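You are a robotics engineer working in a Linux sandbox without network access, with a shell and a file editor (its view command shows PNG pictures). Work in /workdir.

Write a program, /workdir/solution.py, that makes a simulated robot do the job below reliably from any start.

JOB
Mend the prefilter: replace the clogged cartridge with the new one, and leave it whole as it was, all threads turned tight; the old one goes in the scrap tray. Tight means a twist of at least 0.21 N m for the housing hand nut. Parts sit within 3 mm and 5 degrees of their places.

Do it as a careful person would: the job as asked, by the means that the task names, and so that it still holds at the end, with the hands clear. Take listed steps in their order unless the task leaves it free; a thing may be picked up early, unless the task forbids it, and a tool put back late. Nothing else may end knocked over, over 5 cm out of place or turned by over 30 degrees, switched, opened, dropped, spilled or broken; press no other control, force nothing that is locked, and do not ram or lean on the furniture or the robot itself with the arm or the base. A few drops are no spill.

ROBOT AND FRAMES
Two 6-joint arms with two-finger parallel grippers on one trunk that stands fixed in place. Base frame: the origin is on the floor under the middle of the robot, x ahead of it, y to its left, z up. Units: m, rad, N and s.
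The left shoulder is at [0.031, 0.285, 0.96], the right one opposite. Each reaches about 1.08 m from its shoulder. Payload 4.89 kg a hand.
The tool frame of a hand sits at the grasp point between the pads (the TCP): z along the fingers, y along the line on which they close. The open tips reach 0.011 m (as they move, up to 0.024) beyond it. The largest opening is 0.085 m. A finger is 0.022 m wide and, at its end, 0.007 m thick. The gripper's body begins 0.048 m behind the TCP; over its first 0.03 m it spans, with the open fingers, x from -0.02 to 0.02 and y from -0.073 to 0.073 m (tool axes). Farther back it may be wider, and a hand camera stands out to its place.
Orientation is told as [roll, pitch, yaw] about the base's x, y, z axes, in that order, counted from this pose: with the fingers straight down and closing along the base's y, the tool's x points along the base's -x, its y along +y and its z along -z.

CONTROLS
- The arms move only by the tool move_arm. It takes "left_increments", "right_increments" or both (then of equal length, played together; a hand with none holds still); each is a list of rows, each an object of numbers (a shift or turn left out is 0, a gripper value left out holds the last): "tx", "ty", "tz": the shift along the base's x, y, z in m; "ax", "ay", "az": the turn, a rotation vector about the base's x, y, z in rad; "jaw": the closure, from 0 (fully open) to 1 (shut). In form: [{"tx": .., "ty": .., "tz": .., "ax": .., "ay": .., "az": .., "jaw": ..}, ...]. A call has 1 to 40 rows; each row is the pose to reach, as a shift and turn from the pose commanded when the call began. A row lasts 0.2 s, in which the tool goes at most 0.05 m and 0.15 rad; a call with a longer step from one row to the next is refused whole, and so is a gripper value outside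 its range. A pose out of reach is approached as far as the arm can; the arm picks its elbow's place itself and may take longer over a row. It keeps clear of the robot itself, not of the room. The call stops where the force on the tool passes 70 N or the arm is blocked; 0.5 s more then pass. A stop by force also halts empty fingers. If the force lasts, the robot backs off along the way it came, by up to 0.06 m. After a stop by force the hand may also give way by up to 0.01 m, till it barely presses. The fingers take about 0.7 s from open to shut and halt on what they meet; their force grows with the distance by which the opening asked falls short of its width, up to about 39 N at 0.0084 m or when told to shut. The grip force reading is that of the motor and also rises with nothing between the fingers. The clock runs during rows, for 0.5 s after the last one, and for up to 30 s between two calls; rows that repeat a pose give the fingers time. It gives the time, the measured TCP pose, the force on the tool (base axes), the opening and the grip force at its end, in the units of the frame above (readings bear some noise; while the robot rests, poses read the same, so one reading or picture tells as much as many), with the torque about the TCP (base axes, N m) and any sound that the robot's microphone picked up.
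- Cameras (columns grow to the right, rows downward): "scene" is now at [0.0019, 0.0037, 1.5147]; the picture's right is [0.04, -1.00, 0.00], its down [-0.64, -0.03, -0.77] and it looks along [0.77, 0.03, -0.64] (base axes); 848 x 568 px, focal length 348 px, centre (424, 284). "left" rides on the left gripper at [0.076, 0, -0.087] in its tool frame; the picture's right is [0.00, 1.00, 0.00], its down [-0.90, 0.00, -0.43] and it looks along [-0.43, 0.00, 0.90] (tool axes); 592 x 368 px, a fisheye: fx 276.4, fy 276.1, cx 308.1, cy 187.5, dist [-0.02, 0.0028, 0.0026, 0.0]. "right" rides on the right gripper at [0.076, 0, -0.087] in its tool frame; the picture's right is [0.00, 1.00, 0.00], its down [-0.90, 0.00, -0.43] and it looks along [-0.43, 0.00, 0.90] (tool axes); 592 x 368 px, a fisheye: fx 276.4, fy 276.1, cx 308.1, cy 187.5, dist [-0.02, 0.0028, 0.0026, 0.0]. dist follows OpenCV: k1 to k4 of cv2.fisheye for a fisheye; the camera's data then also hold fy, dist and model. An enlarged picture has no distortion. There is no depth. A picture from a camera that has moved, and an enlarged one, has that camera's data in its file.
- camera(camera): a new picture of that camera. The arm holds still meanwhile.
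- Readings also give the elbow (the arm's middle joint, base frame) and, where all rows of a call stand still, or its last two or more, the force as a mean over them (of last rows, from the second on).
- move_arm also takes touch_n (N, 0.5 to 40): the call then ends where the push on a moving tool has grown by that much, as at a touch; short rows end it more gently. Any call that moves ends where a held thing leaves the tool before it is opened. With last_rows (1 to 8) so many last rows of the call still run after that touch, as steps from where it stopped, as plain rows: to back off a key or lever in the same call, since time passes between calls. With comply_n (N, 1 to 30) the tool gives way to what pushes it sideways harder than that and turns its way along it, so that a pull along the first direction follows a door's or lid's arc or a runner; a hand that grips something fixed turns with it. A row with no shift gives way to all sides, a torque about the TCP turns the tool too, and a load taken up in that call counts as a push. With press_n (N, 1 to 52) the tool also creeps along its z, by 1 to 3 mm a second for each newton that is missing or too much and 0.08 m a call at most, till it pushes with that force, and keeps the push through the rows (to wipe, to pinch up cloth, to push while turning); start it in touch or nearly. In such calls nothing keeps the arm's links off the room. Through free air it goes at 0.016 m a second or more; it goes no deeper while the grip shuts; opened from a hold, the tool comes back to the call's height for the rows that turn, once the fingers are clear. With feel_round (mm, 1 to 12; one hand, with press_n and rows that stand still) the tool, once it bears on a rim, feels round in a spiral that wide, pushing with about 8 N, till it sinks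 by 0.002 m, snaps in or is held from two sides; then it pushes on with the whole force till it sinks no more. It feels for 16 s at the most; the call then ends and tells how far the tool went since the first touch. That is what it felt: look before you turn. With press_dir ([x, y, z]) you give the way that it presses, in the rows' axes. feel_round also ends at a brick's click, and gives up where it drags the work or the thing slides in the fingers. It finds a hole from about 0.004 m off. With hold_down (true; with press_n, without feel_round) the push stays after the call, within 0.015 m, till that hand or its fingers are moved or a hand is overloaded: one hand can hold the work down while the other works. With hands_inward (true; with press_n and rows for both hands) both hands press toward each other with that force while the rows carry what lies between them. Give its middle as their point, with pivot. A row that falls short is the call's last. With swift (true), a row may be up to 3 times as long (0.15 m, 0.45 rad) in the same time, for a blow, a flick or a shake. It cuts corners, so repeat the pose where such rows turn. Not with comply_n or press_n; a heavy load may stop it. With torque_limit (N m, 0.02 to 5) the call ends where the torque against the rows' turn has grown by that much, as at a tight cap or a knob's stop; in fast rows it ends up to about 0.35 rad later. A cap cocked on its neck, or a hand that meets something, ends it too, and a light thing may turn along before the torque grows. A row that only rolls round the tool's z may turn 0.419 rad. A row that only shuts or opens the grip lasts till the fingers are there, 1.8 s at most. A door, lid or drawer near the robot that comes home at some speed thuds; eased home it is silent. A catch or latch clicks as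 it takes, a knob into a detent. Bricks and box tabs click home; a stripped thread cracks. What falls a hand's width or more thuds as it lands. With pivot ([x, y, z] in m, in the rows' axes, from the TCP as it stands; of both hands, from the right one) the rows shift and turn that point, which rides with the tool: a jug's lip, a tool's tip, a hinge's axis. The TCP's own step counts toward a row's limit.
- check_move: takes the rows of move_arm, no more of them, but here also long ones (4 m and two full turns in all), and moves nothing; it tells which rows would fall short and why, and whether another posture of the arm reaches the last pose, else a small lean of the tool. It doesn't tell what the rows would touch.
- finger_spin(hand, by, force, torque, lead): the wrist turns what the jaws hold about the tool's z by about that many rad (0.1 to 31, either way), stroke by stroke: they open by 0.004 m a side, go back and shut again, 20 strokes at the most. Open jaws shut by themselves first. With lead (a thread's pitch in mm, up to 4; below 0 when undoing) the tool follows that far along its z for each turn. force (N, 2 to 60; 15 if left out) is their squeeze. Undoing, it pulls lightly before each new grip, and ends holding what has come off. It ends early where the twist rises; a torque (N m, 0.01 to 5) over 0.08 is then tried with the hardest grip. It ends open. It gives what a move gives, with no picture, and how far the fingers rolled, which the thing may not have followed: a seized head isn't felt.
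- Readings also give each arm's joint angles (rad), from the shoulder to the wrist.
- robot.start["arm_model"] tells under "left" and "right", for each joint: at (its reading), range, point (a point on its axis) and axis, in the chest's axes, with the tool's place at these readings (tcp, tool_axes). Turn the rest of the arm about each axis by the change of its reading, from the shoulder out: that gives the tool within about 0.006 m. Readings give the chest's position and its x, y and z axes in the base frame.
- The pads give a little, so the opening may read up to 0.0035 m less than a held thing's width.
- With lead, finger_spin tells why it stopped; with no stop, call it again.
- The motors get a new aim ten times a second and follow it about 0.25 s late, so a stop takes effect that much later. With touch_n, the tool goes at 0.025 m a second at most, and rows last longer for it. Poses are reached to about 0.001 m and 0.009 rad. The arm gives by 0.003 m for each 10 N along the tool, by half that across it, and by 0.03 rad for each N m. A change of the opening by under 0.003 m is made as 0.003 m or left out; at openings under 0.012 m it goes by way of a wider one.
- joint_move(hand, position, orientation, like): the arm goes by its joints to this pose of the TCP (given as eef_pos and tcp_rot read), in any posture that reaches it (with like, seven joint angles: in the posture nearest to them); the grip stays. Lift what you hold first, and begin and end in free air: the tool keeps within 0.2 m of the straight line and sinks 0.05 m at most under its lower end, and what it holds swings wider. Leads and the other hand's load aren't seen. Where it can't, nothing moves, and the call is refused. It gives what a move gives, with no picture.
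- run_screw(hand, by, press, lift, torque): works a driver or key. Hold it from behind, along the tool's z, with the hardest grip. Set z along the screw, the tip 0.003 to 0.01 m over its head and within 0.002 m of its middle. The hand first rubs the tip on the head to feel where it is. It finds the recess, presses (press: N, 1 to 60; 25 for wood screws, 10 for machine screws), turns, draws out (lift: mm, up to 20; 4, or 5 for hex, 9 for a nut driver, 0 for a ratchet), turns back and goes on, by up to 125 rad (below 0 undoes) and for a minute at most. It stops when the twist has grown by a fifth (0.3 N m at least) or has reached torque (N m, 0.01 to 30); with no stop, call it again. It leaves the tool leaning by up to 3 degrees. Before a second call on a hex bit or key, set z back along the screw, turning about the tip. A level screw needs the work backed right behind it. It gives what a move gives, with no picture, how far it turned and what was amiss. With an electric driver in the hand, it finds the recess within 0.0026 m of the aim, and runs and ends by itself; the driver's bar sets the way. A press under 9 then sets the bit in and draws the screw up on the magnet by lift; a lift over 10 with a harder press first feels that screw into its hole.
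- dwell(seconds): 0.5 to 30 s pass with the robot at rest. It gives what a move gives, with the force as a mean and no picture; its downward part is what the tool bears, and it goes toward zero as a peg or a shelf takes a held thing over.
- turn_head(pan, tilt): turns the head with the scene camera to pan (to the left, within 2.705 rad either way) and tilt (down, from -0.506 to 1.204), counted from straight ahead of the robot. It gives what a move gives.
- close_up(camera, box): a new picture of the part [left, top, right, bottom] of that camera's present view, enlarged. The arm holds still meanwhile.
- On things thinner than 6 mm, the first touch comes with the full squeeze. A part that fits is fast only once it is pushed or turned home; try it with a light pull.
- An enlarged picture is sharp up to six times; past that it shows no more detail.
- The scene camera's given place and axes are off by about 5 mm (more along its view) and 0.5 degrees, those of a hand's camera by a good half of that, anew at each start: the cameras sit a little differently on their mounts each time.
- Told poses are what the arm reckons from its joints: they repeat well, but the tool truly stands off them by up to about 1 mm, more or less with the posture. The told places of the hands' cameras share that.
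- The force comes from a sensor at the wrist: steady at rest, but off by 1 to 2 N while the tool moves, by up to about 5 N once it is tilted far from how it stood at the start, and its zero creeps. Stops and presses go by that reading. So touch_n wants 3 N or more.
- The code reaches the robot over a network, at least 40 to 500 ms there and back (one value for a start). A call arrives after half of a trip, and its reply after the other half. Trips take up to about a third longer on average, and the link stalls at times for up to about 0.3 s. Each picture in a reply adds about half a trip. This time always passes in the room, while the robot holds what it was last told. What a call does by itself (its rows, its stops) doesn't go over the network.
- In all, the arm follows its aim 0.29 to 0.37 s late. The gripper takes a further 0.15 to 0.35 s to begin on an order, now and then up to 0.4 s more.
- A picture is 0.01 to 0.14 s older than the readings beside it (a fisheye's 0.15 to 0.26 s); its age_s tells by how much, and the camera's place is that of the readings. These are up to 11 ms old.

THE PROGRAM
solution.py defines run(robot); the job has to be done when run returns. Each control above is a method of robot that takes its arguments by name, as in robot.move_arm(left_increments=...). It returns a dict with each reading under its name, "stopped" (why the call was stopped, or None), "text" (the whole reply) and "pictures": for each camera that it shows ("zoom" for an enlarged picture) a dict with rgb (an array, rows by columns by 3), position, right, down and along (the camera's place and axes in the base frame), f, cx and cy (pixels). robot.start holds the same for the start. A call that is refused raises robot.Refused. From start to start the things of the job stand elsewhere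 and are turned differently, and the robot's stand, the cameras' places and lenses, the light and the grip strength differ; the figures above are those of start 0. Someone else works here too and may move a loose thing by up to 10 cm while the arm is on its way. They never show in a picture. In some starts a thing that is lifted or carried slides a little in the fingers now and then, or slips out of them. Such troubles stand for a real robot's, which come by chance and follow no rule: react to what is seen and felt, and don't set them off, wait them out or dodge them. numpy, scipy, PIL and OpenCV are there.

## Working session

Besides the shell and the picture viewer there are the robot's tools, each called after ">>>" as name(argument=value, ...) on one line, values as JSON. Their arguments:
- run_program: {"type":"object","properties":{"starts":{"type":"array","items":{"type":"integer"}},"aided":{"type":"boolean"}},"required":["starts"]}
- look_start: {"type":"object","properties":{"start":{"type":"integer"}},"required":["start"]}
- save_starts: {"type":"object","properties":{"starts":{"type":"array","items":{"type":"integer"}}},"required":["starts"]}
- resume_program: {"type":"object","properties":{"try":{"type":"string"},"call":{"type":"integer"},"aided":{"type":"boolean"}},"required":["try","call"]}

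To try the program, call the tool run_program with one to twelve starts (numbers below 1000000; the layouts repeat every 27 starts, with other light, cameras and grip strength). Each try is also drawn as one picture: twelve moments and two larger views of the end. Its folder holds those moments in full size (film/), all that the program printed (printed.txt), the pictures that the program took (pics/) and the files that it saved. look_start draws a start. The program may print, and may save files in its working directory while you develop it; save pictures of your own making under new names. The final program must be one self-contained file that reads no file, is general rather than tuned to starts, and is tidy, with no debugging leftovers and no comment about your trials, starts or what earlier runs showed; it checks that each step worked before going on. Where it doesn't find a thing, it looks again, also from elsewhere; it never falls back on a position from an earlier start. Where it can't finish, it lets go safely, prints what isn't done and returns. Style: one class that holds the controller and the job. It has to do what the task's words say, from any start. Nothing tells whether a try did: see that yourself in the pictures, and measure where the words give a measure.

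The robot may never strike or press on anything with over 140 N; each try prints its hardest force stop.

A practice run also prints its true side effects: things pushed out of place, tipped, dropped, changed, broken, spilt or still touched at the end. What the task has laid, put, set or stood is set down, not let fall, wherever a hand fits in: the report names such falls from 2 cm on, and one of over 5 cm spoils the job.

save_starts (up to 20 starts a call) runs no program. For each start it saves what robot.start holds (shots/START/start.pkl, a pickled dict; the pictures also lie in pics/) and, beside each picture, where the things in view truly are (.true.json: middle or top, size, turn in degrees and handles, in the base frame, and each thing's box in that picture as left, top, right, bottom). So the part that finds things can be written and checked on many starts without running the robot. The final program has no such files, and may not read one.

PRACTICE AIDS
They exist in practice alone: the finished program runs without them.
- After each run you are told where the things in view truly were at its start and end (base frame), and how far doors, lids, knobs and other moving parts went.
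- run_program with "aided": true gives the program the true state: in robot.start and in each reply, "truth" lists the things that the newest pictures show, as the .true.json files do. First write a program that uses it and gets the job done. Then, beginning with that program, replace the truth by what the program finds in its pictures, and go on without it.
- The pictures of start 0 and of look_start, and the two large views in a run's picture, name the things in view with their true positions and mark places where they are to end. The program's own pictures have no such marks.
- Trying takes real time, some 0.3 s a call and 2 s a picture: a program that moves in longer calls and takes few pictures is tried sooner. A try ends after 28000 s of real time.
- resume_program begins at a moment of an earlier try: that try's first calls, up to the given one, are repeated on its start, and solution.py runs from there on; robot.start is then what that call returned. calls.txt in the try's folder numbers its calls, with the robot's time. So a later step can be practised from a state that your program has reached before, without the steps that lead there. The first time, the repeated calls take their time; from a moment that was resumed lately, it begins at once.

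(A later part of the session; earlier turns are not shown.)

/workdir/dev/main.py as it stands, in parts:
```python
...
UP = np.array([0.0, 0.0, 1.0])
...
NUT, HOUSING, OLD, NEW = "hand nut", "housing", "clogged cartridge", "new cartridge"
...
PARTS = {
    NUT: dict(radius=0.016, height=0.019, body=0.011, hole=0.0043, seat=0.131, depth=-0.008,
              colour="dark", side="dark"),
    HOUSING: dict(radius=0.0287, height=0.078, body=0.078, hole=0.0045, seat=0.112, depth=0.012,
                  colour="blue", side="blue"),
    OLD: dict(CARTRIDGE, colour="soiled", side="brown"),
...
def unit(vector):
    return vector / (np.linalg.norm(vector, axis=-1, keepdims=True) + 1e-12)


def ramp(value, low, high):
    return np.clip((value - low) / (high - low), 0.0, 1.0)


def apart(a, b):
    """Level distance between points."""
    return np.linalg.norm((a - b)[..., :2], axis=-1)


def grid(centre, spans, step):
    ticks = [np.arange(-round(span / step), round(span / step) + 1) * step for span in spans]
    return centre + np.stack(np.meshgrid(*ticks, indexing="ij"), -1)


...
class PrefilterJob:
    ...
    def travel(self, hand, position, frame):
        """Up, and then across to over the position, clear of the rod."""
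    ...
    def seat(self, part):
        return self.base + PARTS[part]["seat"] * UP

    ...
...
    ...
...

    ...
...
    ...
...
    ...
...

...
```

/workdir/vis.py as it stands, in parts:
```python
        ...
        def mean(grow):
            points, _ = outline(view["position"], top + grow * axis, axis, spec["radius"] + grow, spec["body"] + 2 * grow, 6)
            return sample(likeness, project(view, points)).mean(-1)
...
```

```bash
        """A place on the bench with room round it, near the filter and well within reach."""
        points, room = self.bench
        cost = -4 * np.minimum(room, 0.1) + apart(points, self.base)
        cost += 4 * np.maximum(apart(points, ARM_BASE[hand]) - 0.78, 0.0)
        cost[(room < PARTS[part]["radius"] + 0.02) | (apart(points, ARM_BASE[hand]) > 0.88)] = np.inf
        if not np.isfinite(cost.min()):
            raise RuntimeError(f"there is no room for the {part}")
        return points[np.argmin(cost)]

    # ------------------------------------------------------------------ pictures

    def mount(self, camera):
        return (np.zeros(3), np.eye(3)) if camera == "scene" else self.pose(camera)

    def lens(self, camera):
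        """The data that a picture of this camera would have now."""
        view, (origin, axes) = self.lenses[camera]
        position, frame = self.mount(camera)
        turn = frame @ axes.T
        return dict(view, position=position + turn @ (view["position"] - origin),
                    **{name: turn @ view[name] for name in ("right", "down", "along")})

    def look(self, camera, points=None, part=None):
        """A picture, enlarged round the points if any are given, with the camera's known error taken out."""
        if points is None:
            view = self.call("camera", camera=camera)["pictures"][camera]
            self.lenses[camera] = (view, self.mount(camera))
        else:
            lens = self.lens(camera)
            pixels = self.project(lens, points).reshape(-1, 2)
            size = np.array(lens["rgb"].shape[1::-1])
            low = np.clip(pixels.min(0), 0, size - 60)
            high = np.clip(pixels.max(0), low + 50, size)
            view = self.call("close_up", camera=camera, box=[int(edge) for edge in (*low, *high)])["pictures"]["zoom"]
        key = (camera, part == NUT and camera != "scene")
        error = self.camera_errors.get(key, self.camera_errors.get((camera, not key[1]), np.zeros(3)))
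        axes = np.array([view[name] for name in ("right", "down", "along")])
        return dict(view, position=view["position"] - error @ axes, colours=self.colours(view["rgb"]),
                    key=key, error=error, axes=axes)

    def calibrate(self, view, seen, known):
        """Learns the camera's error from a point whose place is known."""
        self.camera_errors[view["key"]] = view["error"] + view["axes"] @ (seen - known)

    @staticmethod
    def project(view, points):
        ray = np.asarray(points) - view["position"]
        x, y, z = ray @ view["right"], ray @ view["down"], ray @ view["along"]
        if view.get("model") == "fisheye":
            off = np.hypot(x, y) + 1e-9
            angle = np.arctan2(off, z)
            scale = angle * np.polyval([*view["dist"][::-1], 1.0], angle * angle) / off
        else:
            scale = 1.0 / np.maximum(z, 1e-3)
        return np.stack([view["cx"] - 0.5 + view["f"] * x * scale,
                         view["cy"] - 0.5 + view.get("fy", view["f"]) * y * scale], -1)

    @staticmethod
    def sample(image, pixels):
        flat = np.clip(pixels, -9, 9999).reshape(-1, 2).astype(np.float32)
        padded = np.pad(flat, ((0, -len(flat) % 1024), (0, 0))).reshape(-1, 1024, 2)
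        values = cv2.remap(image, padded, None, cv2.INTER_LINEAR, borderValue=0).reshape(-1, *image.shape[2:])
        return values[:len(flat)].reshape(pixels.shape[:-1] + image.shape[2:])

    def shows(self, view, colour, points):
        return self.sample(view["colours"][colour], self.project(view, points))

    @staticmethod
    def colours(rgb):
        """How much each pixel looks like each material; the green bench sets the white balance."""
        rgb = cv2.GaussianBlur(rgb.astype(np.float32), (0, 0), 0.8) + 6.0
        red, blue = np.log(rgb[..., 0] / rgb[..., 1]), np.log(rgb[..., 2] / rgb[..., 1])
        light = rgb.max(-1)
        greenish = (red < -0.12) & (red > -0.55) & (blue < 0.02) & (blue > -0.35) & (light > 70)
        level, tint = (np.median(light[greenish]), np.median(red[greenish])) if greenish.mean() > 0.01 else (180.0, -0.28)
        light = light / level
        not_green = ramp(red - tint, 0.08, 0.16)
        maps = dict(
            bench=(1 - not_green) * ramp(red - tint, -0.35, -0.25) * ramp(blue, 0.08, 0.02) * ramp(light, 0.4, 0.55),
            blue=ramp(blue, 0.10, 0.22) * ramp(blue - red, 0.15, 0.3),
            red=ramp(red, 0.35, 0.55) * ramp(blue, -0.45, -0.3),
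            white=not_green * ramp(red, 0.3, 0.2) * ramp(blue, -0.5, -0.4) * ramp(blue, 0.2, 0.1) * ramp(light, 0.35, 0.5),
            brown=ramp(red, 0.15, 0.3) * ramp(blue, -0.35, -0.5),
            dark=ramp(light, 0.62, 0.48) * ramp(np.abs(blue - red), 0.4, 0.25) * ramp(red, 0.4, 0.25))
        maps["soiled"] = np.maximum(maps["white"], maps["brown"])
        return {name: values.astype(np.float32) for name, values in maps.items()}

    @staticmethod
    def outline(eye, tops, axes, radius, length, count):
        """Points round the silhouettes of cylinders (top arc, side, foot arc, side) and their radial directions."""
        rise = np.sum((eye - tops) * axes, -1, keepdims=True)
        level = eye - tops - rise * axes
        half = np.arccos(np.minimum(radius / (np.linalg.norm(level, axis=-1, keepdims=True) + 1e-9), 1.0))
        s = (np.arange(count) + 0.5) / count
        near, far = half * (2 * s - 1), half + 2 * (np.pi - half) * s
        angle = np.concatenate([np.where(rise > 0, far, near), -half + 0 * s,
                                np.where(rise < -length, far, near), half + 0 * s], -1)[..., None]
        depth = np.concatenate([0 * s, s, 1 + 0 * s, s])[:, None] * length
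        radial = np.cos(angle) * unit(level)[:, None] + np.sin(angle) * np.cross(axes, unit(level))[:, None]
        return tops[:, None] + radius * radial - depth * axes[:, None], radial

    def match(self, view, part, tops, axes, margin):
        """The pose, among those given, whose silhouette has the part's colour inside and not outside."""
        spec = PARTS[part]
        tops = tops.reshape(-1, 3)
        axes = np.broadcast_to(axes, tops.shape)
        mantle = tops - 0.5 * spec["body"] * axes
        towards = unit(view["position"] - mantle)
        mantle = mantle + spec["radius"] * unit(towards - np.sum(towards * axes, -1, keepdims=True) * axes)
        likely = self.shows(view, spec["side"], mantle) > 0.3
        if not likely.any():
            return tops[0], axes[0], 0.0
        tops, axes = tops[likely], axes[likely]

        def likeness(grow):
            points, _ = self.outline(view["position"], tops + grow * axes, axes, spec["radius"] + grow, spec["body"] + 2 * grow, 6)
            return self.shows(view, spec["colour"], points).mean(-1)

        scores = 0.7 * likeness(-margin) + 0.3 * likeness(-0.4 * min(spec["radius"], spec["body"])) - likeness(margin)
        best = np.argmax(scores)
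        return tops[best], axes[best], scores[best]

    def find_edges(self, view, image, part, top, axis, reach):
        """Model points on the silhouette and the top's rim, and the nearest edge in the picture for each."""
        spec, count = PARTS[part], 28
        points, radial = (a[0] for a in self.outline(view["position"], top[None], axis[None], spec["radius"], spec["body"], count))
        tangent = np.cross(axis, radial)
        tangent[count:2 * count] = tangent[3 * count:] = axis
        inner = np.tile(top - 0.5 * spec["body"] * axis, (4 * count, 1))
        if (view["position"] - top) @ axis > 0.01:
            near = radial[2 * count:3 * count]
            points, tangent = np.vstack([points, top + spec["radius"] * near]), np.vstack([tangent, np.cross(axis, near)])
            inner = np.vstack([inner, np.tile(top, (count, 1))])
        rim = (np.arange(len(points)) >= 4 * count)[:, None]
        pixel = self.project(view, points)
        along = unit(self.project(view, points + 1e-4 * tangent) - pixel)
        normal = along[:, ::-1] * [1, -1]
        normal *= np.sign(np.sum(normal * (pixel - self.project(view, inner)), -1))[:, None]
        steps = np.arange(-reach, reach + 0.1, 0.5)
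        line = pixel[:, None] + steps[:, None] * normal[:, None]

        def across(picture, offset):
            return np.mean([self.sample(picture, line + (offset * normal + k * along)[:, None]) for k in (-1.5, 0, 1.5)], 0)

        change = across(image, 1.0) - across(image, -1.0)
        inside, outside = (across(view["colours"][spec["colour"]], offset) for offset in (-3.5, 3.5))
        sharp = np.where(rim, -change.sum(-1) / 1.7, np.linalg.norm(change, axis=-1))
        peak = (sharp >= np.roll(sharp, 1, 1)) & (sharp > np.roll(sharp, -1, 1)) & (sharp > 0.25) & (np.abs(steps) < reach)
        merit = peak * np.sqrt(np.abs(sharp)) * np.exp(-0.5 * (steps / reach) ** 2)
        merit *= np.where(rim, outside, inside * (1 - 0.85 * outside))
        best = np.clip(merit.argmax(1), 1, len(steps) - 2)
        a, b, c = (sharp[np.arange(len(best)), best + k] for k in (-1, 0, 1))
        found = pixel + (steps[best] + 0.25 * (a - c) / np.minimum(a - 2 * b + c, -1e-6))[:, None] * normal
        good = (merit.max(1) > 0.2) & np.all((found > 4) & (found < np.array(image.shape[1::-1]) - 5), -1)
        return points[good], found[good], normal[good], len(good)

    def fit(self, view, part, top, axis, hinge=None):
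        """Fits the part's edges to the picture, letting it tilt about hinge; gives top, axis and the share that agrees."""
        image = np.sqrt(cv2.GaussianBlur(view["rgb"].astype(np.float32), (0, 0), 0.9))
        hinge = np.zeros(3) if hinge is None else hinge
        for reach in (14, 9, 6, 4, 3):
            points, found, normal, total = self.find_edges(view, image, part, top, axis, reach)
            if len(points) < 12:
                return top, axis, 0.0

            def misses(q):
                moved = top + 0.01 * q[:3] + Rotation.from_rotvec(0.1 * q[3] * hinge).apply(points - top)
                return np.sum((self.project(view, moved) - found) * normal, -1)

            q = least_squares(lambda q: np.r_[misses(q), q], np.zeros(4), loss="cauchy", f_scale=max(reach / 5, 0.6)).x
            support = np.sum(np.abs(misses(q)) < 1.5) / total
            top, axis = top + 0.01 * q[:3], Rotation.from_rotvec(0.1 * q[3] * hinge).apply(axis)
        return top, axis, support

    def inspect(self, camera, part, top, play=0.008):
        """A close look at an upright part near top; gives the picture and its top, or None if it is not there."""
        spec = PARTS[part]
        reach = spec["radius"] + play + 0.006
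        view = self.look(camera, grid(top - 0.5 * spec["body"] * UP, (reach, reach, 0.0), reach)
                         + np.array([-1, 1])[:, None] * (0.5 * spec["body"] + play) * UP, part)
        near, _, score = self.match(view, part, grid(top, (play, play, min(play, 0.012)), max(play / 8, 0.001)), UP, 0.002)
        near, _, support = self.fit(view, part, near, UP)
        return view, (near if score > 0.45 and support > 0.3 else None)

    def inspect_hold(self):
        """Checks that the part is still in the fingers, and measures how it sits there."""
        hand, part, point, axis = self.held
        self.check_hold()
        spec = PARTS[part]
        position, frame = self.pose(hand)
        top, axis = position + frame @ point, frame @ axis
        reach = spec["radius"] + 0.016
        view = self.look(hand, np.array([grid(top - depth * axis, (reach, reach, 0.008), 0.008) for depth in (0, spec["body"])]), part)
        shifts = grid(np.zeros(3), (0.012, 0.0, 0.015), 0.0015).reshape(-1, 3) @ frame.T
        turns = Rotation.from_rotvec(np.linspace(-0.3, 0.3, 13)[:, None] * frame[:, 1]).apply(axis)
        top, axis, score = self.match(view, part, top + np.tile(shifts, (len(turns), 1)), np.repeat(turns, len(shifts), 0), 0.0015)
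        top, axis, support = self.fit(view, part, top, axis, frame[:, 1])
        if score > 0.4 and support > 0.3:
            self.held = (hand, part, frame.T @ (top - position), frame.T @ axis)

    def check_hold(self):
        hand, part = self.held[:2]
        if abs(self.readings[hand + "_grip_width"] - 2 * PARTS[part]["radius"] + 0.001) > 0.004:
            raise RuntimeError(f"the {part} is not in the fingers")

    # ------------------------------------------------------------------ finding things

    def spot_filter(self):
        """The housing's top as the scene camera sees it, or None."""
        view = self.look("scene")
        _, _, stats, middles = cv2.connectedComponentsWithStats((view["colours"]["blue"] > 0.5).astype(np.uint8))
        tops = [np.zeros((0, 3))]
        for u, v in middles[1:][stats[1:, cv2.CC_STAT_AREA] > 60]:
            ray = unit(np.array([u - view["cx"], v - view["cy"], view["f"]]) @ view["axes"])
            line = view["position"] + np.arange(0.7, 1.5, 0.02)[:, None] * ray + 0.04 * UP
            line = line[(line[:, 0] < 1.15) & (np.abs(line[:, 1]) < 0.6) & (line[:, 2] < 1.05)]
            tops += [grid(point, (0.0, 0.006, 0.009), 0.003).reshape(-1, 3) for point in line]
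        if len(tops) == 1:
            return None
        top, _, score = self.match(view, HOUSING, np.vstack(tops), UP, 0.004)
        if score < 0.5:
            return None
        view = self.look("scene", grid(top, (0.07, 0.07, 0.07), 0.07))
        line = top + np.linspace(-0.2, 0.2, 41)[:, None] * unit(top - view["position"])
        top, _, score = self.match(view, HOUSING, np.array([grid(point, (0.0, 0.006, 0.012), 0.002) for point in line]), UP, 0.0015)
        top, _, support = self.fit(view, HOUSING, top, UP)
        return (view, top) if score > 0.5 and support > 0.3 else None

    def find_filter(self):
        """Finds the filter from the head, then measures it with a hand: two opposite views and a touch."""
        self.rest()
        for pan in (0.0, 0.35, -0.35):
            self.call("turn_head", pan=pan, tilt=0.75)
            sight = self.spot_filter()
            if sight:
                break
        else:
            raise RuntimeError("the filter is not to be seen")
        scene, rough = sight
        self.base = rough - PARTS[HOUSING]["seat"] * UP
        hand = self.nut_hand = min(HANDS, key=lambda name: apart(rough, ARM_BASE[name]))
        self.set_jaws(hand, 0.044)
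        nearer = -0.03 * unit((rough - ARM_BASE[hand]) * [1, 1, 0])
        self.travel(hand, self.seat(NUT) + nearer + 0.07 * UP, self.plumb(hand, 0.0))
        top = self.inspect(hand, NUT, self.seat(NUT), play=0.03)[1]
        if top is None:
            raise RuntimeError("the hand camera does not find the nut")
        sights = []
        for roll in (-np.pi / 2, np.pi / 2):
            self.base = top - PARTS[NUT]["seat"] * UP
            self.roll_to(hand, roll)
            self.go(hand, top + 0.038 * UP)
            sights.append(self.inspect(hand, NUT, top, play=0.012))
            if sights[-1][1] is None:
                raise RuntimeError("the hand camera does not find the nut")
        top = (sights[0][1] + sights[1][1]) / 2
        self.go(hand, top + 0.02 * UP, within=0.001)
        if self.feel_to(hand, top - 0.01 * UP, 4.0) < 0.002:
            raise RuntimeError("the fingers do not feel the housing")
        lid = np.r_[top[:2], self.pose(hand)[0][2] - 0.0217]
        self.go(hand, top + 0.038 * UP)
        self.base = lid - PARTS[HOUSING]["seat"] * UP
        self.calibrate(*sights[1], self.seat(NUT))
        self.calibrate(scene, rough, lid)
        self.places = {part: (self.seat(part), UP) for part in (OLD, HOUSING, NUT)}

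    def find_tray(self, view):
        """Updates the tray's rim from the red patch in a picture; tells whether it was seen."""
        step = 0.002
        points = grid(self.base + 0.5 * TRAY_RIM * UP, (0.35, 0.55, 0.0), step)[:, :, 0]
        red = cv2.morphologyEx((self.shows(view, "red", points) > 0.5).astype(np.uint8), cv2.MORPH_OPEN, np.ones((3, 3)))
        red = cv2.morphologyEx(red, cv2.MORPH_CLOSE, np.ones((9, 9)))
        patches = cv2.findContours(red, cv2.RETR_EXTERNAL, cv2.CHAIN_APPROX_SIMPLE)[0]
        patch = max(patches, key=cv2.contourArea, default=None)
        if patch is None or cv2.contourArea(patch) * step ** 2 < 0.008:
            return False
        corners = cv2.boxPoints(cv2.minAreaRect(patch))[:, ::-1] * step + points[0, 0, :2]
        corners = corners.mean(0) + 0.92 * (corners - corners.mean(0))
        self.tray = np.c_[corners, np.full(4, self.base[2] + TRAY_RIM)]
        return True

    def map_bench(self, view):
        """Notes the direction of the pipes and how much free bench there is round each point."""
        ways = np.array([[np.cos(a), np.sin(a), 0.0] for a in np.linspace(0, np.pi, 36, endpoint=False)])
        pipes = self.base + 0.028 * UP + ways[:, None] * np.r_[-0.08:-0.04:0.005, 0.045:0.085:0.005][:, None]
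        self.pipes = ways[np.argmax(self.shows(view, "brown", pipes).sum(1))]
        step = 0.004
        points = grid(self.base, (0.35, 0.55, 0.0), step)[:, :, 0]
        free = cv2.medianBlur((self.shows(view, "bench", points) > 0.5).astype(np.uint8), 5)
        room = cv2.distanceTransform(np.pad(free, 1), cv2.DIST_L2, 5)[1:-1, 1:-1] * step
        self.bench = (points.reshape(-1, 3), room.ravel())

    def search(self, view, part):
        """Looks for a part on the bench and on the rod; gives its pose or None."""
        spec = PARTS[part]
        tops = grid(self.base + spec["height"] * UP, (0.3, 0.55, 0.0), 0.003).reshape(-1, 3)
        tops = tops[apart(tops, self.base) > 0.05]
        for other, (top, _) in self.places.items():
            if other != part:
                tops = tops[apart(tops, top) > 0.03]
        tops = np.vstack([tops, self.seat(part) + np.arange(0.0, 0.04, 0.002)[:, None] * UP])
        top, axis, score = self.match(view, part, tops, UP, 0.0025)
        return (top, axis) if score > 0.5 else None

    def overview(self):
        return self.look("scene", grid(self.base, (0.25, 0.5, 0.0), 0.25))

    def survey(self, part):
        """Looks over the bench with the hands aside, and finds the part."""
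        for pan in (None, 0.3, -0.3):
            self.rest()
            if pan is not None:
                self.call("turn_head", pan=pan, tilt=0.75)
                self.look("scene")
            view = self.overview()
            self.map_bench(view)
            self.find_tray(view)
            for other in (NEW, NUT, HOUSING, OLD):
                if other != part and not (other in self.places and self.on_rod(other)):
                    pose = self.search(view, other)
                    if pose:
                        self.places[other] = pose
            pose = self.search(view, part)
            if pose and self.tray is not None:
                self.places[part] = pose
                return
        raise RuntimeError(f"the {part if self.tray is not None else 'scrap tray'} is not to be seen")

    # ------------------------------------------------------------------ the thread

    def plumb(self, hand, roll):
        """Tool axes straight down over the rod, with the last joint at this roll."""
        frame = attitude(0.0, 0.0)
        return attitude(roll - self.wrist(hand, self.base, frame)[1], 0.0)

    def sweep(self, hand, angle, climb, first=(), last=(), **options):
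        """Rolls the plumb tool about its own axis while it climbs; tells whether it was stopped."""
        count = int(abs(angle) / 0.4) + 1
        steps = np.outer([*np.arange(1, count + 1) / count, 1.0], [0, 0, climb, 0, 0, angle])
        return self.play(hand, [*steps, *(steps[-1] + [0, 0, lift, 0, 0, 0] for lift in last)], first, **options)

    def roll_to(self, hand, roll, height=None, first=()):
        position, frame = self.pose(hand)
        self.sweep(hand, roll - self.wrist(hand, position, frame)[1], 0.0 if height is None else height - position[2], first)

    def regrip(self, hand, roll, top):
        """Opens, winds the wrist back to roll and shuts on the nut again, whose top is at this height."""
        height = top - PARTS[NUT]["depth"]
        self.roll_to(hand, roll, first=[{"jaw": 0.48}])
        aim = np.r_[self.base[:2], height]
        if np.linalg.norm(self.pose(hand)[0] - aim) > 0.0007:
            self.go(hand, aim, self.plumb(hand, roll))
        self.set_jaws(hand, 0.0)
        if not 0.026 < self.readings[hand + "_grip_width"] < 0.036:
            raise RuntimeError("the fingers miss the nut")

    def unscrew(self, hand, top):
        """Undoes the nut stroke by stroke until a light pull lifts it."""
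        lead = PITCH * STROKE / (2 * np.pi)
        for _ in range(12):
            self.regrip(hand, -STROKE / 2, top)
            slack = self.readings[hand + "_contact_force"][2]
            start = self.pose(hand)[0][2]
            if self.sweep(hand, STROKE, lead, last=[0.002] * 3):
                raise RuntimeError("the nut does not turn")
            top = min(top + lead, self.seat(NUT)[2] + THREAD_LENGTH)
            pull = slack - self.readings[hand + "_contact_force"][2]
            if pull < 2.5 and self.pose(hand)[0][2] - start > lead + 0.001:
                if self.feel_to(hand, self.pose(hand)[0] + 0.014 * UP, 6.0) < 0.004:
                    return
        raise RuntimeError("the nut does not come off")

    def screw_down(self, hand, top):
        """Runs the nut down its thread and tightens it."""
        lead = PITCH * STROKE / (2 * np.pi)
        for _ in range(14):
            self.regrip(hand, STROKE / 2, top)
            starting = top > self.seat(NUT)[2] + THREAD_LENGTH - 0.003
            if self.sweep(hand, -STROKE, -lead - 0.001 * starting, torque_limit=0.12):
                self.roll_to(hand, 1.5, first=[{"jaw": 0.48}])
                if self.tighten(hand) and self.tighten(hand):
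                    return
            top = max(top - lead, self.seat(NUT)[2])
        raise RuntimeError("the nut does not come tight")

    def tighten(self, hand):
        reply = self.call("finger_spin", hand=hand, by=1.5, lead=PITCH * 1000, torque=TWIST)
        return "rose to the torque" in (reply["stopped"] or "")

    # ------------------------------------------------------------------ handling parts

    def approach(self, part, hands, goal):
        """Brings an open hand round the part, looking again on the way; gives the hand."""
        spec = PARTS[part]
        hand, frame = self.plan_grip(part, hands, goal)
        top = self.places[part][0]
        fixed = self.on_rod(part)
        if fixed:
            top = np.r_[self.base[:2], top[2]]
        self.set_jaws(hand, self.open_width(part))
        self.travel(hand, top, frame)
        hover = max(top[2], self.base[2] + ROD_TIP * fixed) + 0.04
        for height, play in ((hover, 0.016), (None, 0.006)):
            aim = np.r_[top[:2], top[2] - spec["depth"] if height is None else height]
            if height is None:
                self.go(hand, np.r_[top[:2], hover], frame, within=0.002)
            if self.pose(hand)[0][2] > aim[2] + 0.003 and self.feel_to(hand, aim, 5.0) > 0.004:
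                raise RuntimeError(f"the hand meets something on its way to the {part}")
            view, seen = self.inspect(hand, part, top, play)
            if seen is None:
                raise RuntimeError(f"the {part} is no longer where it was seen")
            if fixed and part != NUT and abs(top[2] - self.seat(part)[2]) < 0.005:
                top = self.seat(part)
                self.calibrate(view, seen, top)
            else:
                top = np.r_[self.base[:2], seen[2]] if fixed else seen
        self.places[part] = (top, UP)
        self.go(hand, top - spec["depth"] * UP, frame, within=0.0007)
        return hand

    def pick(self, part, hands, goal=None):
        """Takes the part from the bench or from the rod and lifts it clear."""
        hand = self.approach(part, hands, goal)
        top = self.places[part][0]
        if part == NUT and self.on_rod(NUT):
            self.unscrew(hand, top[2])
            self.held = (hand, part, np.array([0.0, 0.0, -PARTS[NUT]["depth"]]), -UP)
        else:
            self.set_jaws(hand, 0.0)
            position, frame = self.pose(hand)
            self.held = (hand, part, frame.T @ (top - position), frame.T @ UP)
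        self.check_hold()
        self.rise(hand, self.travel_height(self.pose(hand)[1], self.held))
        self.check_hold()

    def carry(self, top):
        """Carries the held part to over top; gives the tool pose that has it upright there."""
        hand, part = self.held[:2]
        self.places[part] = (top, UP)
        for measured in (False, True):
            _, position, frame = self.stance(hand, part, self.held[2:], top, self.obstacles(part))
            if position is None:
                raise RuntimeError(f"the {hand} hand cannot take the {part} to its place")
            if not measured:
                self.travel(hand, position, frame)
                self.inspect_hold()
        self.go(hand, np.r_[position[:2], self.travel_height(frame, self.held)], frame, within=0.001)
        return position, frame

    def release(self):
        hand, part = self.held[:2]
        self.set_jaws(hand, self.open_width(part))
        self.held = None

    def set_down(self, floor):
        """Stands the held part on a point of the bench or of the tray."""
        hand, part = self.held[:2]
        position, _ = self.carry(floor + PARTS[part]["height"] * UP)
        if abs(self.feel_to(hand, position - 0.012 * UP, 4.0) - 0.012) > 0.005:
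            raise RuntimeError(f"the {part} does not come to stand where it should")
        self.check_hold()
        self.release()

    def slide_on(self):
        """Lowers the held part over the rod, feeling for the hole if it catches."""
        hand, part = self.held[:2]
        position, frame = self.carry(self.seat(part) + THREAD_LENGTH * (part == NUT) * UP)
        for _ in range(3):
            if self.feel_to(hand, position - 0.004 * UP, 5.0) < 0.0065:
                break
            self.check_hold()
            self.play(hand, np.zeros((3, 6)), press_n=8, feel_round=4, press_dir=[0, 0, -1])
            position = np.r_[self.pose(hand)[0][:2], position[2]]
            if self.pose(hand)[0][2] < position[2] + 0.0025:
                break
        else:
            raise RuntimeError(f"the {part} does not go over the rod")
        self.check_hold()
        if part != NUT:
            self.feel_to(hand, self.pose(hand)[0] - 0.006 * UP, 12.0)
        self.release()

    def let_go(self):
        """Puts down whatever a hand still holds and takes the hands away."""
        if self.held:
            hand, part = self.held[:2]
            if self.readings[hand + "_grip_width"] > 0.015:
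                self.set_down(self.free_spot(hand, part))
            else:
                self.held = None
        for hand in HANDS:
            if self.readings[hand + "_finger_force"] > 5:
                self.set_jaws(hand, self.readings[hand + "_grip_width"] + 0.016)

    # ------------------------------------------------------------------ the job

    def in_tray(self, part):
        rim = self.tray[:, :2].astype(np.float32)
        return cv2.pointPolygonTest(rim, tuple(map(float, self.places[part][0][:2])), True) > 0.015

    def take_off(self, part, hand):
        self.survey(part)
        if self.on_rod(part):
            self.pick(part, [hand])
            self.set_down(self.free_spot(hand, part))
            self.survey(part)
        return not self.on_rod(part)

    def scrap(self):
        self.survey(OLD)
        if not self.in_tray(OLD):
            self.pick(OLD, HANDS, self.tray.mean(0) + 0.04 * UP)
            self.set_down(self.tray.mean(0) + (TRAY_FLOOR - TRAY_RIM) * UP)
            self.survey(OLD)
        return self.in_tray(OLD)

    def put_on(self, part, hands):
        self.survey(part)
        hand = hands[0]
        if not self.on_rod(part) or part != NUT:
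            self.pick(part, hands, self.seat(part))
            hand = self.held[0]
            self.slide_on()
        else:
            self.approach(part, hands, None)
        if part == NUT:
            self.screw_down(hand, self.places[NUT][0][2])
        self.rise(hand, self.base[2] + ROD_TIP + 0.04)
        top = self.inspect(hand, part, self.seat(part))[1]
        return top is not None and np.linalg.norm(top - self.seat(part)) < 0.0025

    def run(self):
        steps = [
            ("find the filter", lambda: self.find_filter() or True),
            ("undo the hand nut", lambda: self.take_off(NUT, self.nut_hand)),
            ("take the housing off", lambda: self.take_off(HOUSING, "right")),
            ("put the clogged cartridge in the scrap tray", self.scrap),
            ("fit the new cartridge", lambda: self.put_on(NEW, HANDS)),
            ("put the housing back", lambda: self.put_on(HOUSING, HANDS)),
            ("screw the hand nut tight", lambda: self.put_on(NUT, [self.nut_hand])),
        ]
        for index, (name, step) in enumerate(steps):
            if not self.attempt(name, step):
                print("Not done:", "; ".join(name for name, _ in steps[index:]))
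                break
        self.rest()

    def attempt(self, name, step):
        for _ in range(5):
            try:
                self.let_go()
                if step():
                    print("Done:", name)
                    return True
                print(f"Could not yet {name}: the check afterwards failed")
            except (RuntimeError, self.robot.Refused) as trouble:
                print(f"Could not yet {name}: {trouble}")
        return False


def run(robot):
    PrefilterJob(robot).run()
E
cat > dev/footer.py <<'E'


# ---- development logging ----
import time as _time, traceback as _tb
_NAMES = {NUT: "housing hand nut", HOUSING: "filter housing", OLD: "clogged cartridge", NEW: "new cartridge"}
_T = {}
_N = [0]
_r = lambda v, n=4: np.round(np.asarray(v, float), n).tolist()
def _truth_top(part):
    t = _T.get(_NAMES[part])
    return None if t is None else np.array([t["centre"][0], t["centre"][1], t["foot_top_z"][1]])
def _wrap():
    P = PrefilterJob
    call, fit, match = P.call, P.fit, P.match
    def call2(self, control, **a):
        rep = call(self, control, **a)
        _N[0] += 1
        for t in rep.get("truth") or []:
            _T[t["name"]] = t
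        who = [f.name for f in _tb.extract_stack()[:-1] if f.name not in ("run", "attempt", "<lambda>", "play", "move", "<module>", "call2") and hasattr(P, f.name)]
        h = a.get("hand") or ("left" if "left_increments" in a else "right" if "right_increments" in a else None)
        s = "#%d %s %s" % (_N[0], rep.get("time_s", ""), ">".join(who[-3:]))
        if h:
            g = lambda k: rep.get(h + k)
            s += " %s p%s r%s F%s Tz%s w%s" % (h[0].upper(), g("_eef_pos"), g("_tcp_rot"), g("_contact_force"), g("_wrist_torque")[2], g("_grip_width"))
            extra = [l for l in rep["text"].split("\n") if not l.startswith(("left_", "right_", "chest", "head", "time_s", "left joints", "right joints")) and l != rep["stopped"]]
            if rep["stopped"]: s += " STOP " + rep["stopped"][:90]
            if extra: s += " " + str(extra)
        else:
            s += " %s %s" % (control, a)
        print(s.replace(", ", ","))
        return rep
    def fit2(self, view, part, top, axis, hinge=None):
        o = fit(self, view, part, top, axis, hinge)
        t = _truth_top(part)
        print("     fit", part, _r(o[0]), "axis", _r(o[1][:2], 3), "sup %.2f" % o[2], "moved", _r((o[0] - top) * 1e3, 1), "" if t is None else "ERR %s tilt %s" % (_r((o[0] - t) * 1e3, 1), _T[_NAMES[part]].get("tilt")))
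        return o
    def match2(self, view, part, tops, axes, margin):
        o = match(self, view, part, tops, axes, margin)
        t = _truth_top(part)
        print("     match", part, _r(o[0]), _r(o[1], 2), "score %.2f" % o[2], "" if t is None else "err %s" % _r((o[0] - t) * 1e3, 1))
        return o
    P.call, P.fit, P.match = call2, fit2, match2
    cal = P.calibrate
    def cal2(self, view, seen, known):
        cal(self, view, seen, known)
        print("     calibrate", view["key"], _r(self.camera_errors[view["key"]] * 1e3, 2), "base", _r(self.base))
    P.calibrate = cal2
    ft = P.find_tray
    def ft2(self, view):
        o = ft(self, view)
        t = _T.get("scrap tray")
        print("     tray", o, self.tray is not None and _r(self.tray.mean(0), 3), self.tray is not None and _r([apart(self.tray[0], self.tray[1]), apart(self.tray[1], self.tray[2])], 3), t and t["centre"], "pipes", self.pipes is not None and _r(self.pipes, 2))
        return o
    P.find_tray = ft2
_wrap()
E
cat > build.sh <<'E'
#!/bin/bash
cd /workdir
if [ "$1" = final ]; then cp dev/main.py solution.py; else cat dev/main.py dev/footer.py $1 > solution.py; fi
python3 -c "import ast;ast.parse(open('/workdir/solution.py').read())" && wc -l solution.py
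E
chmod +x build.sh; ./build.sh
cat > dev/t_off.py <<'E'
import sys; sys.path[:0]=['/workdir/dev','/workdir']
from main import *
from col import load
import time
class Fake:
    def __init__(s,st): s.start=st
    def camera(s,camera): return dict(pictures={camera:s.start['pictures'][camera]})
    def close_up(s,camera,box):
        v=s.start['pictures'][camera]; l,t,r,b=box; k=min(848/(r-l),568/(b-t))
        im=cv2.resize(v['rgb'][t:b,l:r],None,fx=k,fy=k,interpolation=cv2.INTER_CUBIC)
        return dict(pictures={'zoom':dict(v,rgb=im,f=v['f']*k,cx=(v['cx']-l)*k,cy=(v['cy']-t)*k)})
for i in range(27):
    s,th=load(i); j=PrefilterJob(Fake(s)); t0=time.time()
    H=np.array(th['filter housing']['centre']); H[2]=.852
    o=j.spot_filter()
    if o is None: print(i,'NO FILTER'); continue
    j.base=H-.112*UP; j.calibrate(o[0],o[1],H)
    j.places={p:(j.seat(p),UP) for p in (OLD,HOUSING,NUT)}
    v=j.overview(); j.map_bench(v); ok=j.find_tray(v); c=j.search(v,NEW)
    C=np.array(th['new cartridge']['centre']); C[2]=.804
    print(i,'H',np.round((o[1]-H)*1e3),'C',None if c is None else np.round((c[0]-C)*1e3),'tray',ok and np.round((j.tray.mean(0)-th['scrap tray inside']['top'])*1e3)[:2],np.round(j.pipes,2),end=' ')
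    if not ok: print(); continue
    j.places[NEW]=(C,UP); nh=min(HANDS,key=lambda n:apart(H,ARM_BASE[n]))
    def d(p): 
        h,f=p; return h[0],round(float(np.arctan2(-f[1,0],-f[0,0])),2),round(float(np.arccos(-f[2,2])),2)
    try:
        print('nut',d(j.plan_grip(NUT,[nh],None)),np.round(j.free_spot(nh,NUT)-j.base,2)[:2],'hous',d(j.plan_grip(HOUSING,['right'],None)),'old',d(j.plan_grip(OLD,HANDS,j.tray.mean(0)+.04*UP)),'new',d(j.plan_grip(NEW,HANDS,j.seat(NEW))),round(time.time()-t0,1))
    except RuntimeError as e: print(e)
E
python3 dev/t_off.py
```

```text
855 solution.py
0 H [ 15.  -6. -12.] C [-6. -1.  0.] tray [1. 6.] [0.26 0.97 0.  ] nut ('r', 0.48, 0.0) [-0.08 -0.13] hous ('r', 0.48, 0.38) old ('r', 0.48, 0.38) new ('r', 0.3, 0.38) 0.5
1 H [ 27.   4. -27.] C [-5.  3.  0.] tray [-4. 10.] [0.26 0.97 0.  ] nut ('r', 0.51, 0.0) [-0.08 -0.14] hous ('r', 0.51, 0.38) old ('l', -0.53, 0.38) new ('l', -0.46, 0.38) 0.5
2 NO FILTER
3 H [ 36.  -2. -36.] C [-17.   0.   0.] tray [-0. 10.] [-0.26  0.97  0.  ] nut ('r', 0.43, 0.0) [-0.03 -0.19] hous ('r', 0.43, 0.38) old ('l', -0.55, 0.38) new ('r', 0.42, 0.38) 0.4
4 H [ 53.  -5. -61.] C [  8. -11.   0.] tray [ 2. 17.] [0.26 0.97 0.  ] nut ('r', 0.48, 0.0) [-0.08 -0.15] hous ('r', 0.48, 0.38) old ('r', 0.48, 0.38) new ('r', 0.19, 0.38) 0.5
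5 H [ 52.   0. -25.] C [-8.  5.  0.] tray [-2. 11.] [0.26 0.97 0.  ] nut ('l', -0.4, 0.0) [-0.11 -0.02] hous ('r', 0.57, 0.38) old ('l', -0.4, 0.38) new ('l', -0.3, 0.38) 0.4
6 H [ 32.   4. -24.] C [280. 372.   0.] tray [-2. 10.] [0.26 0.97 0.  ] nut ('r', 0.54, 0.0) [-0.08 -0.16] hous ('r', 0.54, 0.38) old ('r', 0.54, 0.38) new ('r', 0.59, 0.38) 0.5
7 H [ 35.  -7. -28.] C [-3. -3.  0.] tray [-2.  8.] [-0.26  0.97  0.  ] nut ('r', 0.48, 0.0) [-0.1  -0.13] hous ('r', 0.48, 0.38) old ('r', 0.48, 0.38) new ('r', 0.3, 0.38) 0.5
8 H [ 55.   3. -45.] C [ -9. -13.   0.] tray [ 3. 19.] [0.26 0.97 0.  ] nut ('l', -0.47, 0.0) [-0.09  0.13] hous ('r', 0.56, 0.38) old ('l', -0.47, 0.38) new ('r', 0.46, 0.38) 0.5
9 NO FILTER
10 NO FILTER
11 NO FILTER
12 H [ 47.  -2. -32.] C [127. 345.   0.] tray [-7.  7.] [-0.26  0.97  0.  ] nut ('r', 0.45, 0.0) [-0.08 -0.15] hous ('r', 0.45, 0.38) old ('r', 0.45, 0.38) new ('r', 0.21, 0.38) 0.4
13 H [ 27.  10. -19.] C [-6. -3.  0.] tray [-1.  9.] [0.26 0.97 0.  ] nut ('l', -0.4, 0.0) [-0.1   0.09] hous ('r', 0.57, 0.38) old ('l', -0.4, 0.38) new ('l', -0.54, 0.38) 0.5
14 H [ 10.  -7. -20.] C [-1. -3.  0.] tray [3. 4.] [-0.17  0.98  0.  ] nut ('r', 0.4, 0.0) [-0.11  0.02] hous ('r', 0.4, 0.38) old ('r', 0.4, 0.38) new ('r', 0.27, 0.38) 0.5
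15 H [ 28.  -5. -29.] C [-6. -5.  0.] tray [1. 8.] [-0.26  0.97  0.  ] nut ('r', 0.51, 0.0) [-0.12  0.05] hous ('r', 0.51, 0.38) old ('l', -0.53, 0.38) new ('r', 0.37, 0.38) 0.5
16 H [ 92.   1. -62.] C [221. 318.   0.] tray [ 1. 24.] [-0.26  0.97  0.  ] nut ('r', 0.45, 0.0) [-0.11 -0.1 ] hous ('r', 0.45, 0.38) old ('r', 0.45, 0.38) new ('r', 0.26, 0.38) 0.5
17 H [ 16.  11. -10.] C [ 2. -2.  0.] tray [4. 4.] [0.17 0.98 0.  ] nut ('l', -0.45, 0.0) [-0.1   0.01] hous ('r', 0.53, 0.38) old ('l', -0.45, 0.38) new ('r', 0.39, 0.38) 0.5
18 H [ 33. -14. -26.] C [-13. -10.   0.] tray [-4.  6.] [0.26 0.97 0.  ] nut ('r', 0.43, 0.0) [-0.1  -0.12] hous ('r', 0.43, 0.38) old ('r', 0.43, 0.38) new ('r', 0.19, 0.38) 0.4
19 H [ 52.  -3. -41.] C [-2. -8.  0.] tray [-5. 14.] [0.26 0.97 0.  ] nut ('r', 0.4, 0.0) [-0.1  -0.11] hous ('r', 0.4, 0.38) old ('r', 0.4, 0.38) new ('r', 0.21, 0.38) 0.5
20 H [ 18.  -6. -24.] C [-5. -2.  0.] tray [-1.  8.] [0.26 0.97 0.  ] nut ('r', 0.43, 0.0) [-0.1 -0.1] hous ('r', 0.43, 0.38) old ('r', 0.43, 0.38) new ('r', 0.26, 0.38) 0.5
21 NO FILTER
22 H [ 12.  -2. -13.] C [ 2. -2.  0.] tray [2. 5.] [-0.17  0.98  0.  ] nut ('r', 0.48, 0.0) [-0.07 -0.16] hous ('r', 0.48, 0.38) old ('r', 0.48, 0.38) new ('r', 0.3, 0.38) 0.5
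23 H [ 32.  12. -28.] C [-5. -4.  0.] tray [-7.  7.] [-0.34  0.94  0.  ] nut ('r', 0.43, 0.0) [-0.12  0.  ] hous ('r', 0.43, 0.38) old ('r', 0.43, 0.38) new ('r', 0.28, 0.38) 0.5
24 H [ 61.   1. -41.] C [163. 267.   0.] tray [ 1. 18.] [0.26 0.97 0.  ] nut ('r', 0.51, 0.0) [-0.1  -0.13] hous ('r', 0.51, 0.38) old ('r', 0.51, 0.38) new ('r', 0.34, 0.38) 0.5
25 H [ 58.   4. -54.] C None tray [-0. 20.] [-0.26  0.97  0.  ] nut ('l', -0.45, 0.0) [-0.11  0.11] hous ('r', 0.53, 0.38) old ('l', -0.45, 0.38) new ('r', 0.4, 0.38) 0.5
26 H [ 9. -3.  3.] C [-5. -1.  0.] tray [-5.  2.] [0.26 0.97 0.  ] nut ('r', 0.51, 0.0) [-0.08 -0.14] hous ('r', 0.51, 0.38) old ('r', 0.51, 0.38) new ('r', 0.19, 0.38) 0.5
```

```bash
cd /workdir && python3 - <<'E'
import re
s=open('dev/main.py').read()
s=s.replace('''        ways = np.array([[np.cos(a), np.sin(a), 0.0] for a in np.linspace(0, np.pi, 36, endpoint=False)])
        pipes = self.base + 0.028 * UP + ways[:, None] * np.r_[-0.08:-0.04:0.005, 0.045:0.085:0.005][:, None]
        self.pipes = ways[np.argmax(self.shows(view, "brown", pipes).sum(1))]
''','''        around = grid(np.zeros(3), (0.07, 0.07, 0.0), 0.002).reshape(-1, 3)
        around = around[np.linalg.norm(around, axis=1) < 0.07]
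        copper = self.shows(view, "copper", self.base + 0.028 * UP + around)
        angle = np.angle(np.sum(copper * (around[:, 0] + 1j * around[:, 1]) ** 2)) / 2
        self.pipes = np.array([np.cos(angle), np.sin(angle), 0.0])
''')
s=s.replace('''        maps["soiled"] =''','''        maps["copper"] = maps["brown"] * ramp(light, 0.4, 0.6)
        maps["soiled"] =''')
s=s.replace('''        tops = tops[apart(tops, self.base) > 0.05]
''','''        ring = (spec["radius"] + 0.008) * np.array([[np.cos(a), np.sin(a), 0.0] for a in np.arange(12) * np.pi / 6])
        ring = tops[:, None] + ring - spec["height"] * UP
        ground = np.maximum(self.shows(view, "bench", ring), self.shows(view, "red", ring)).mean(1)
        tops = tops[(ground > 0.2) & (apart(tops, self.base) > 0.05)]
''')
s=s.replace('''        self.travel(hand, self.seat(NUT) + nearer + 0.07 * UP, self.plumb(hand, 0.0))
        top = self.inspect(hand, NUT, self.seat(NUT), play=0.03)[1]
        if top is None:
            raise RuntimeError("the hand camera does not find the nut")
''','''        self.travel(hand, self.seat(NUT) + nearer + 0.1 * UP, self.plumb(hand, 0.0))
        view = self.look(hand)
        line = rough + np.linspace(-0.09, 0.09, 31)[:, None] * unit(rough - scene["position"])
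        top, _, score = self.match(view, HOUSING, np.array([grid(point, (0.0, 0.018, 0.018), 0.002) for point in line]), UP, 0.002)
        top = self.inspect(hand, NUT, top + PARTS[NUT]["height"] * UP, play=0.012)[1]
        if score < 0.4 or top is None:
            raise RuntimeError("the hand camera does not find the nut")
''')
s=s.replace("nearer = -0.03 *","nearer = -0.05 *")
open('dev/main.py','w').write(s)
E
python3 dev/t_off.py | cut -c1-110; ./build.sh
```

```text
0 H [ 15.  -6. -12.] C [-6. -1.  0.] tray [1. 6.] [ 0.02 -1.    0.  ] nut ('r', 0.48, 0.0) [-0.08 -0.13] hous 
1 H [ 27.   4. -27.] C [-5.  3.  0.] tray [-4. 10.] [ 0.03 -1.    0.  ] nut ('r', 0.51, 0.0) [-0.08 -0.14] hou
2 NO FILTER
3 H [ 36.  -2. -36.] C [-17.   0.   0.] tray [-0. 10.] [0.08 1.   0.  ] nut ('r', 0.43, 0.0) [-0.03 -0.19] hou
4 H [ 53.  -5. -61.] C [  8. -11.   0.] tray [ 2. 17.] [0.03 1.   0.  ] nut ('r', 0.48, 0.0) [-0.08 -0.15] hou
5 H [ 52.   0. -25.] C [-8.  5.  0.] tray [-2. 11.] [0.08 1.   0.  ] nut ('l', -0.4, 0.0) [-0.11 -0.02] hous (
6 H [ 32.   4. -24.] C [280. 372.   0.] tray [-2. 10.] [0.02 1.   0.  ] nut ('r', 0.54, 0.0) [-0.08 -0.16] hou
7 H [ 35.  -7. -28.] C [-3. -3.  0.] tray [-2.  8.] [ 0.01 -1.    0.  ] nut ('r', 0.48, 0.0) [-0.1  -0.13] hou
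8 H [ 55.   3. -45.] C [ -9. -13.   0.] tray [ 3. 19.] [0.08 1.   0.  ] nut ('l', -0.47, 0.0) [-0.09  0.13] ho
9 NO FILTER
10 NO FILTER
11 NO FILTER
12 H [ 47.  -2. -32.] C [127. 345.   0.] tray [-7.  7.] [0.02 1.   0.  ] nut ('r', 0.45, 0.0) [-0.08 -0.15] ho
13 H [ 27.  10. -19.] C [-6. -3.  0.] tray [-1.  9.] [0.05 1.   0.  ] nut ('l', -0.4, 0.0) [-0.1   0.09] hous 
14 H [ 10.  -7. -20.] C [-1. -3.  0.] tray [3. 4.] [ 0.04 -1.    0.  ] nut ('r', 0.4, 0.0) [-0.11  0.02] hous 
15 H [ 28.  -5. -29.] C [-6. -5.  0.] tray [1. 8.] [0.04 1.   0.  ] nut ('r', 0.51, 0.0) [-0.12  0.05] hous ('
16 H [ 92.   1. -62.] C [221. 318.   0.] tray [ 1. 24.] [0.01 1.   0.  ] nut ('r', 0.45, 0.0) [-0.11 -0.1 ] ho
17 H [ 16.  11. -10.] C [ 2. -2.  0.] tray [4. 4.] [0.01 1.   0.  ] nut ('l', -0.45, 0.0) [-0.1   0.01] hous (
18 H [ 33. -14. -26.] C [-13. -10.   0.] tray [-4.  6.] [ 0.04 -1.    0.  ] nut ('r', 0.43, 0.0) [-0.1  -0.12]
19 H [ 52.  -3. -41.] C [-2. -8.  0.] tray [-5. 14.] [0.02 1.   0.  ] nut ('r', 0.4, 0.0) [-0.1  -0.11] hous (
20 H [ 18.  -6. -24.] C [-5. -2.  0.] tray [-1.  8.] [ 0.03 -1.    0.  ] nut ('r', 0.43, 0.0) [-0.1 -0.1] hous
21 NO FILTER
22 H [ 12.  -2. -13.] C [ 2. -2.  0.] tray [2. 5.] [ 0.01 -1.    0.  ] nut ('r', 0.48, 0.0) [-0.07 -0.16] hous
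23 H [ 32.  12. -28.] C [-5. -4.  0.] tray [-7.  7.] [ 0.02 -1.    0.  ] nut ('r', 0.43, 0.0) [-0.12  0.  ] ho
24 H [ 61.   1. -41.] C [163. 267.   0.] tray [ 1. 18.] [0.02 1.   0.  ] nut ('r', 0.51, 0.0) [-0.1  -0.13] ho
25 H [ 58.   4. -54.] C None tray [-0. 20.] [0.01 1.   0.  ] nut ('l', -0.45, 0.0) [-0.11  0.11] hous ('r', 0.
26 H [ 9. -3.  3.] C [-5. -1.  0.] tray [-5.  2.] [ 0.04 -1.    0.  ] nut ('r', 0.51, 0.0) [-0.08 -0.14] hous 
864 solution.py
```

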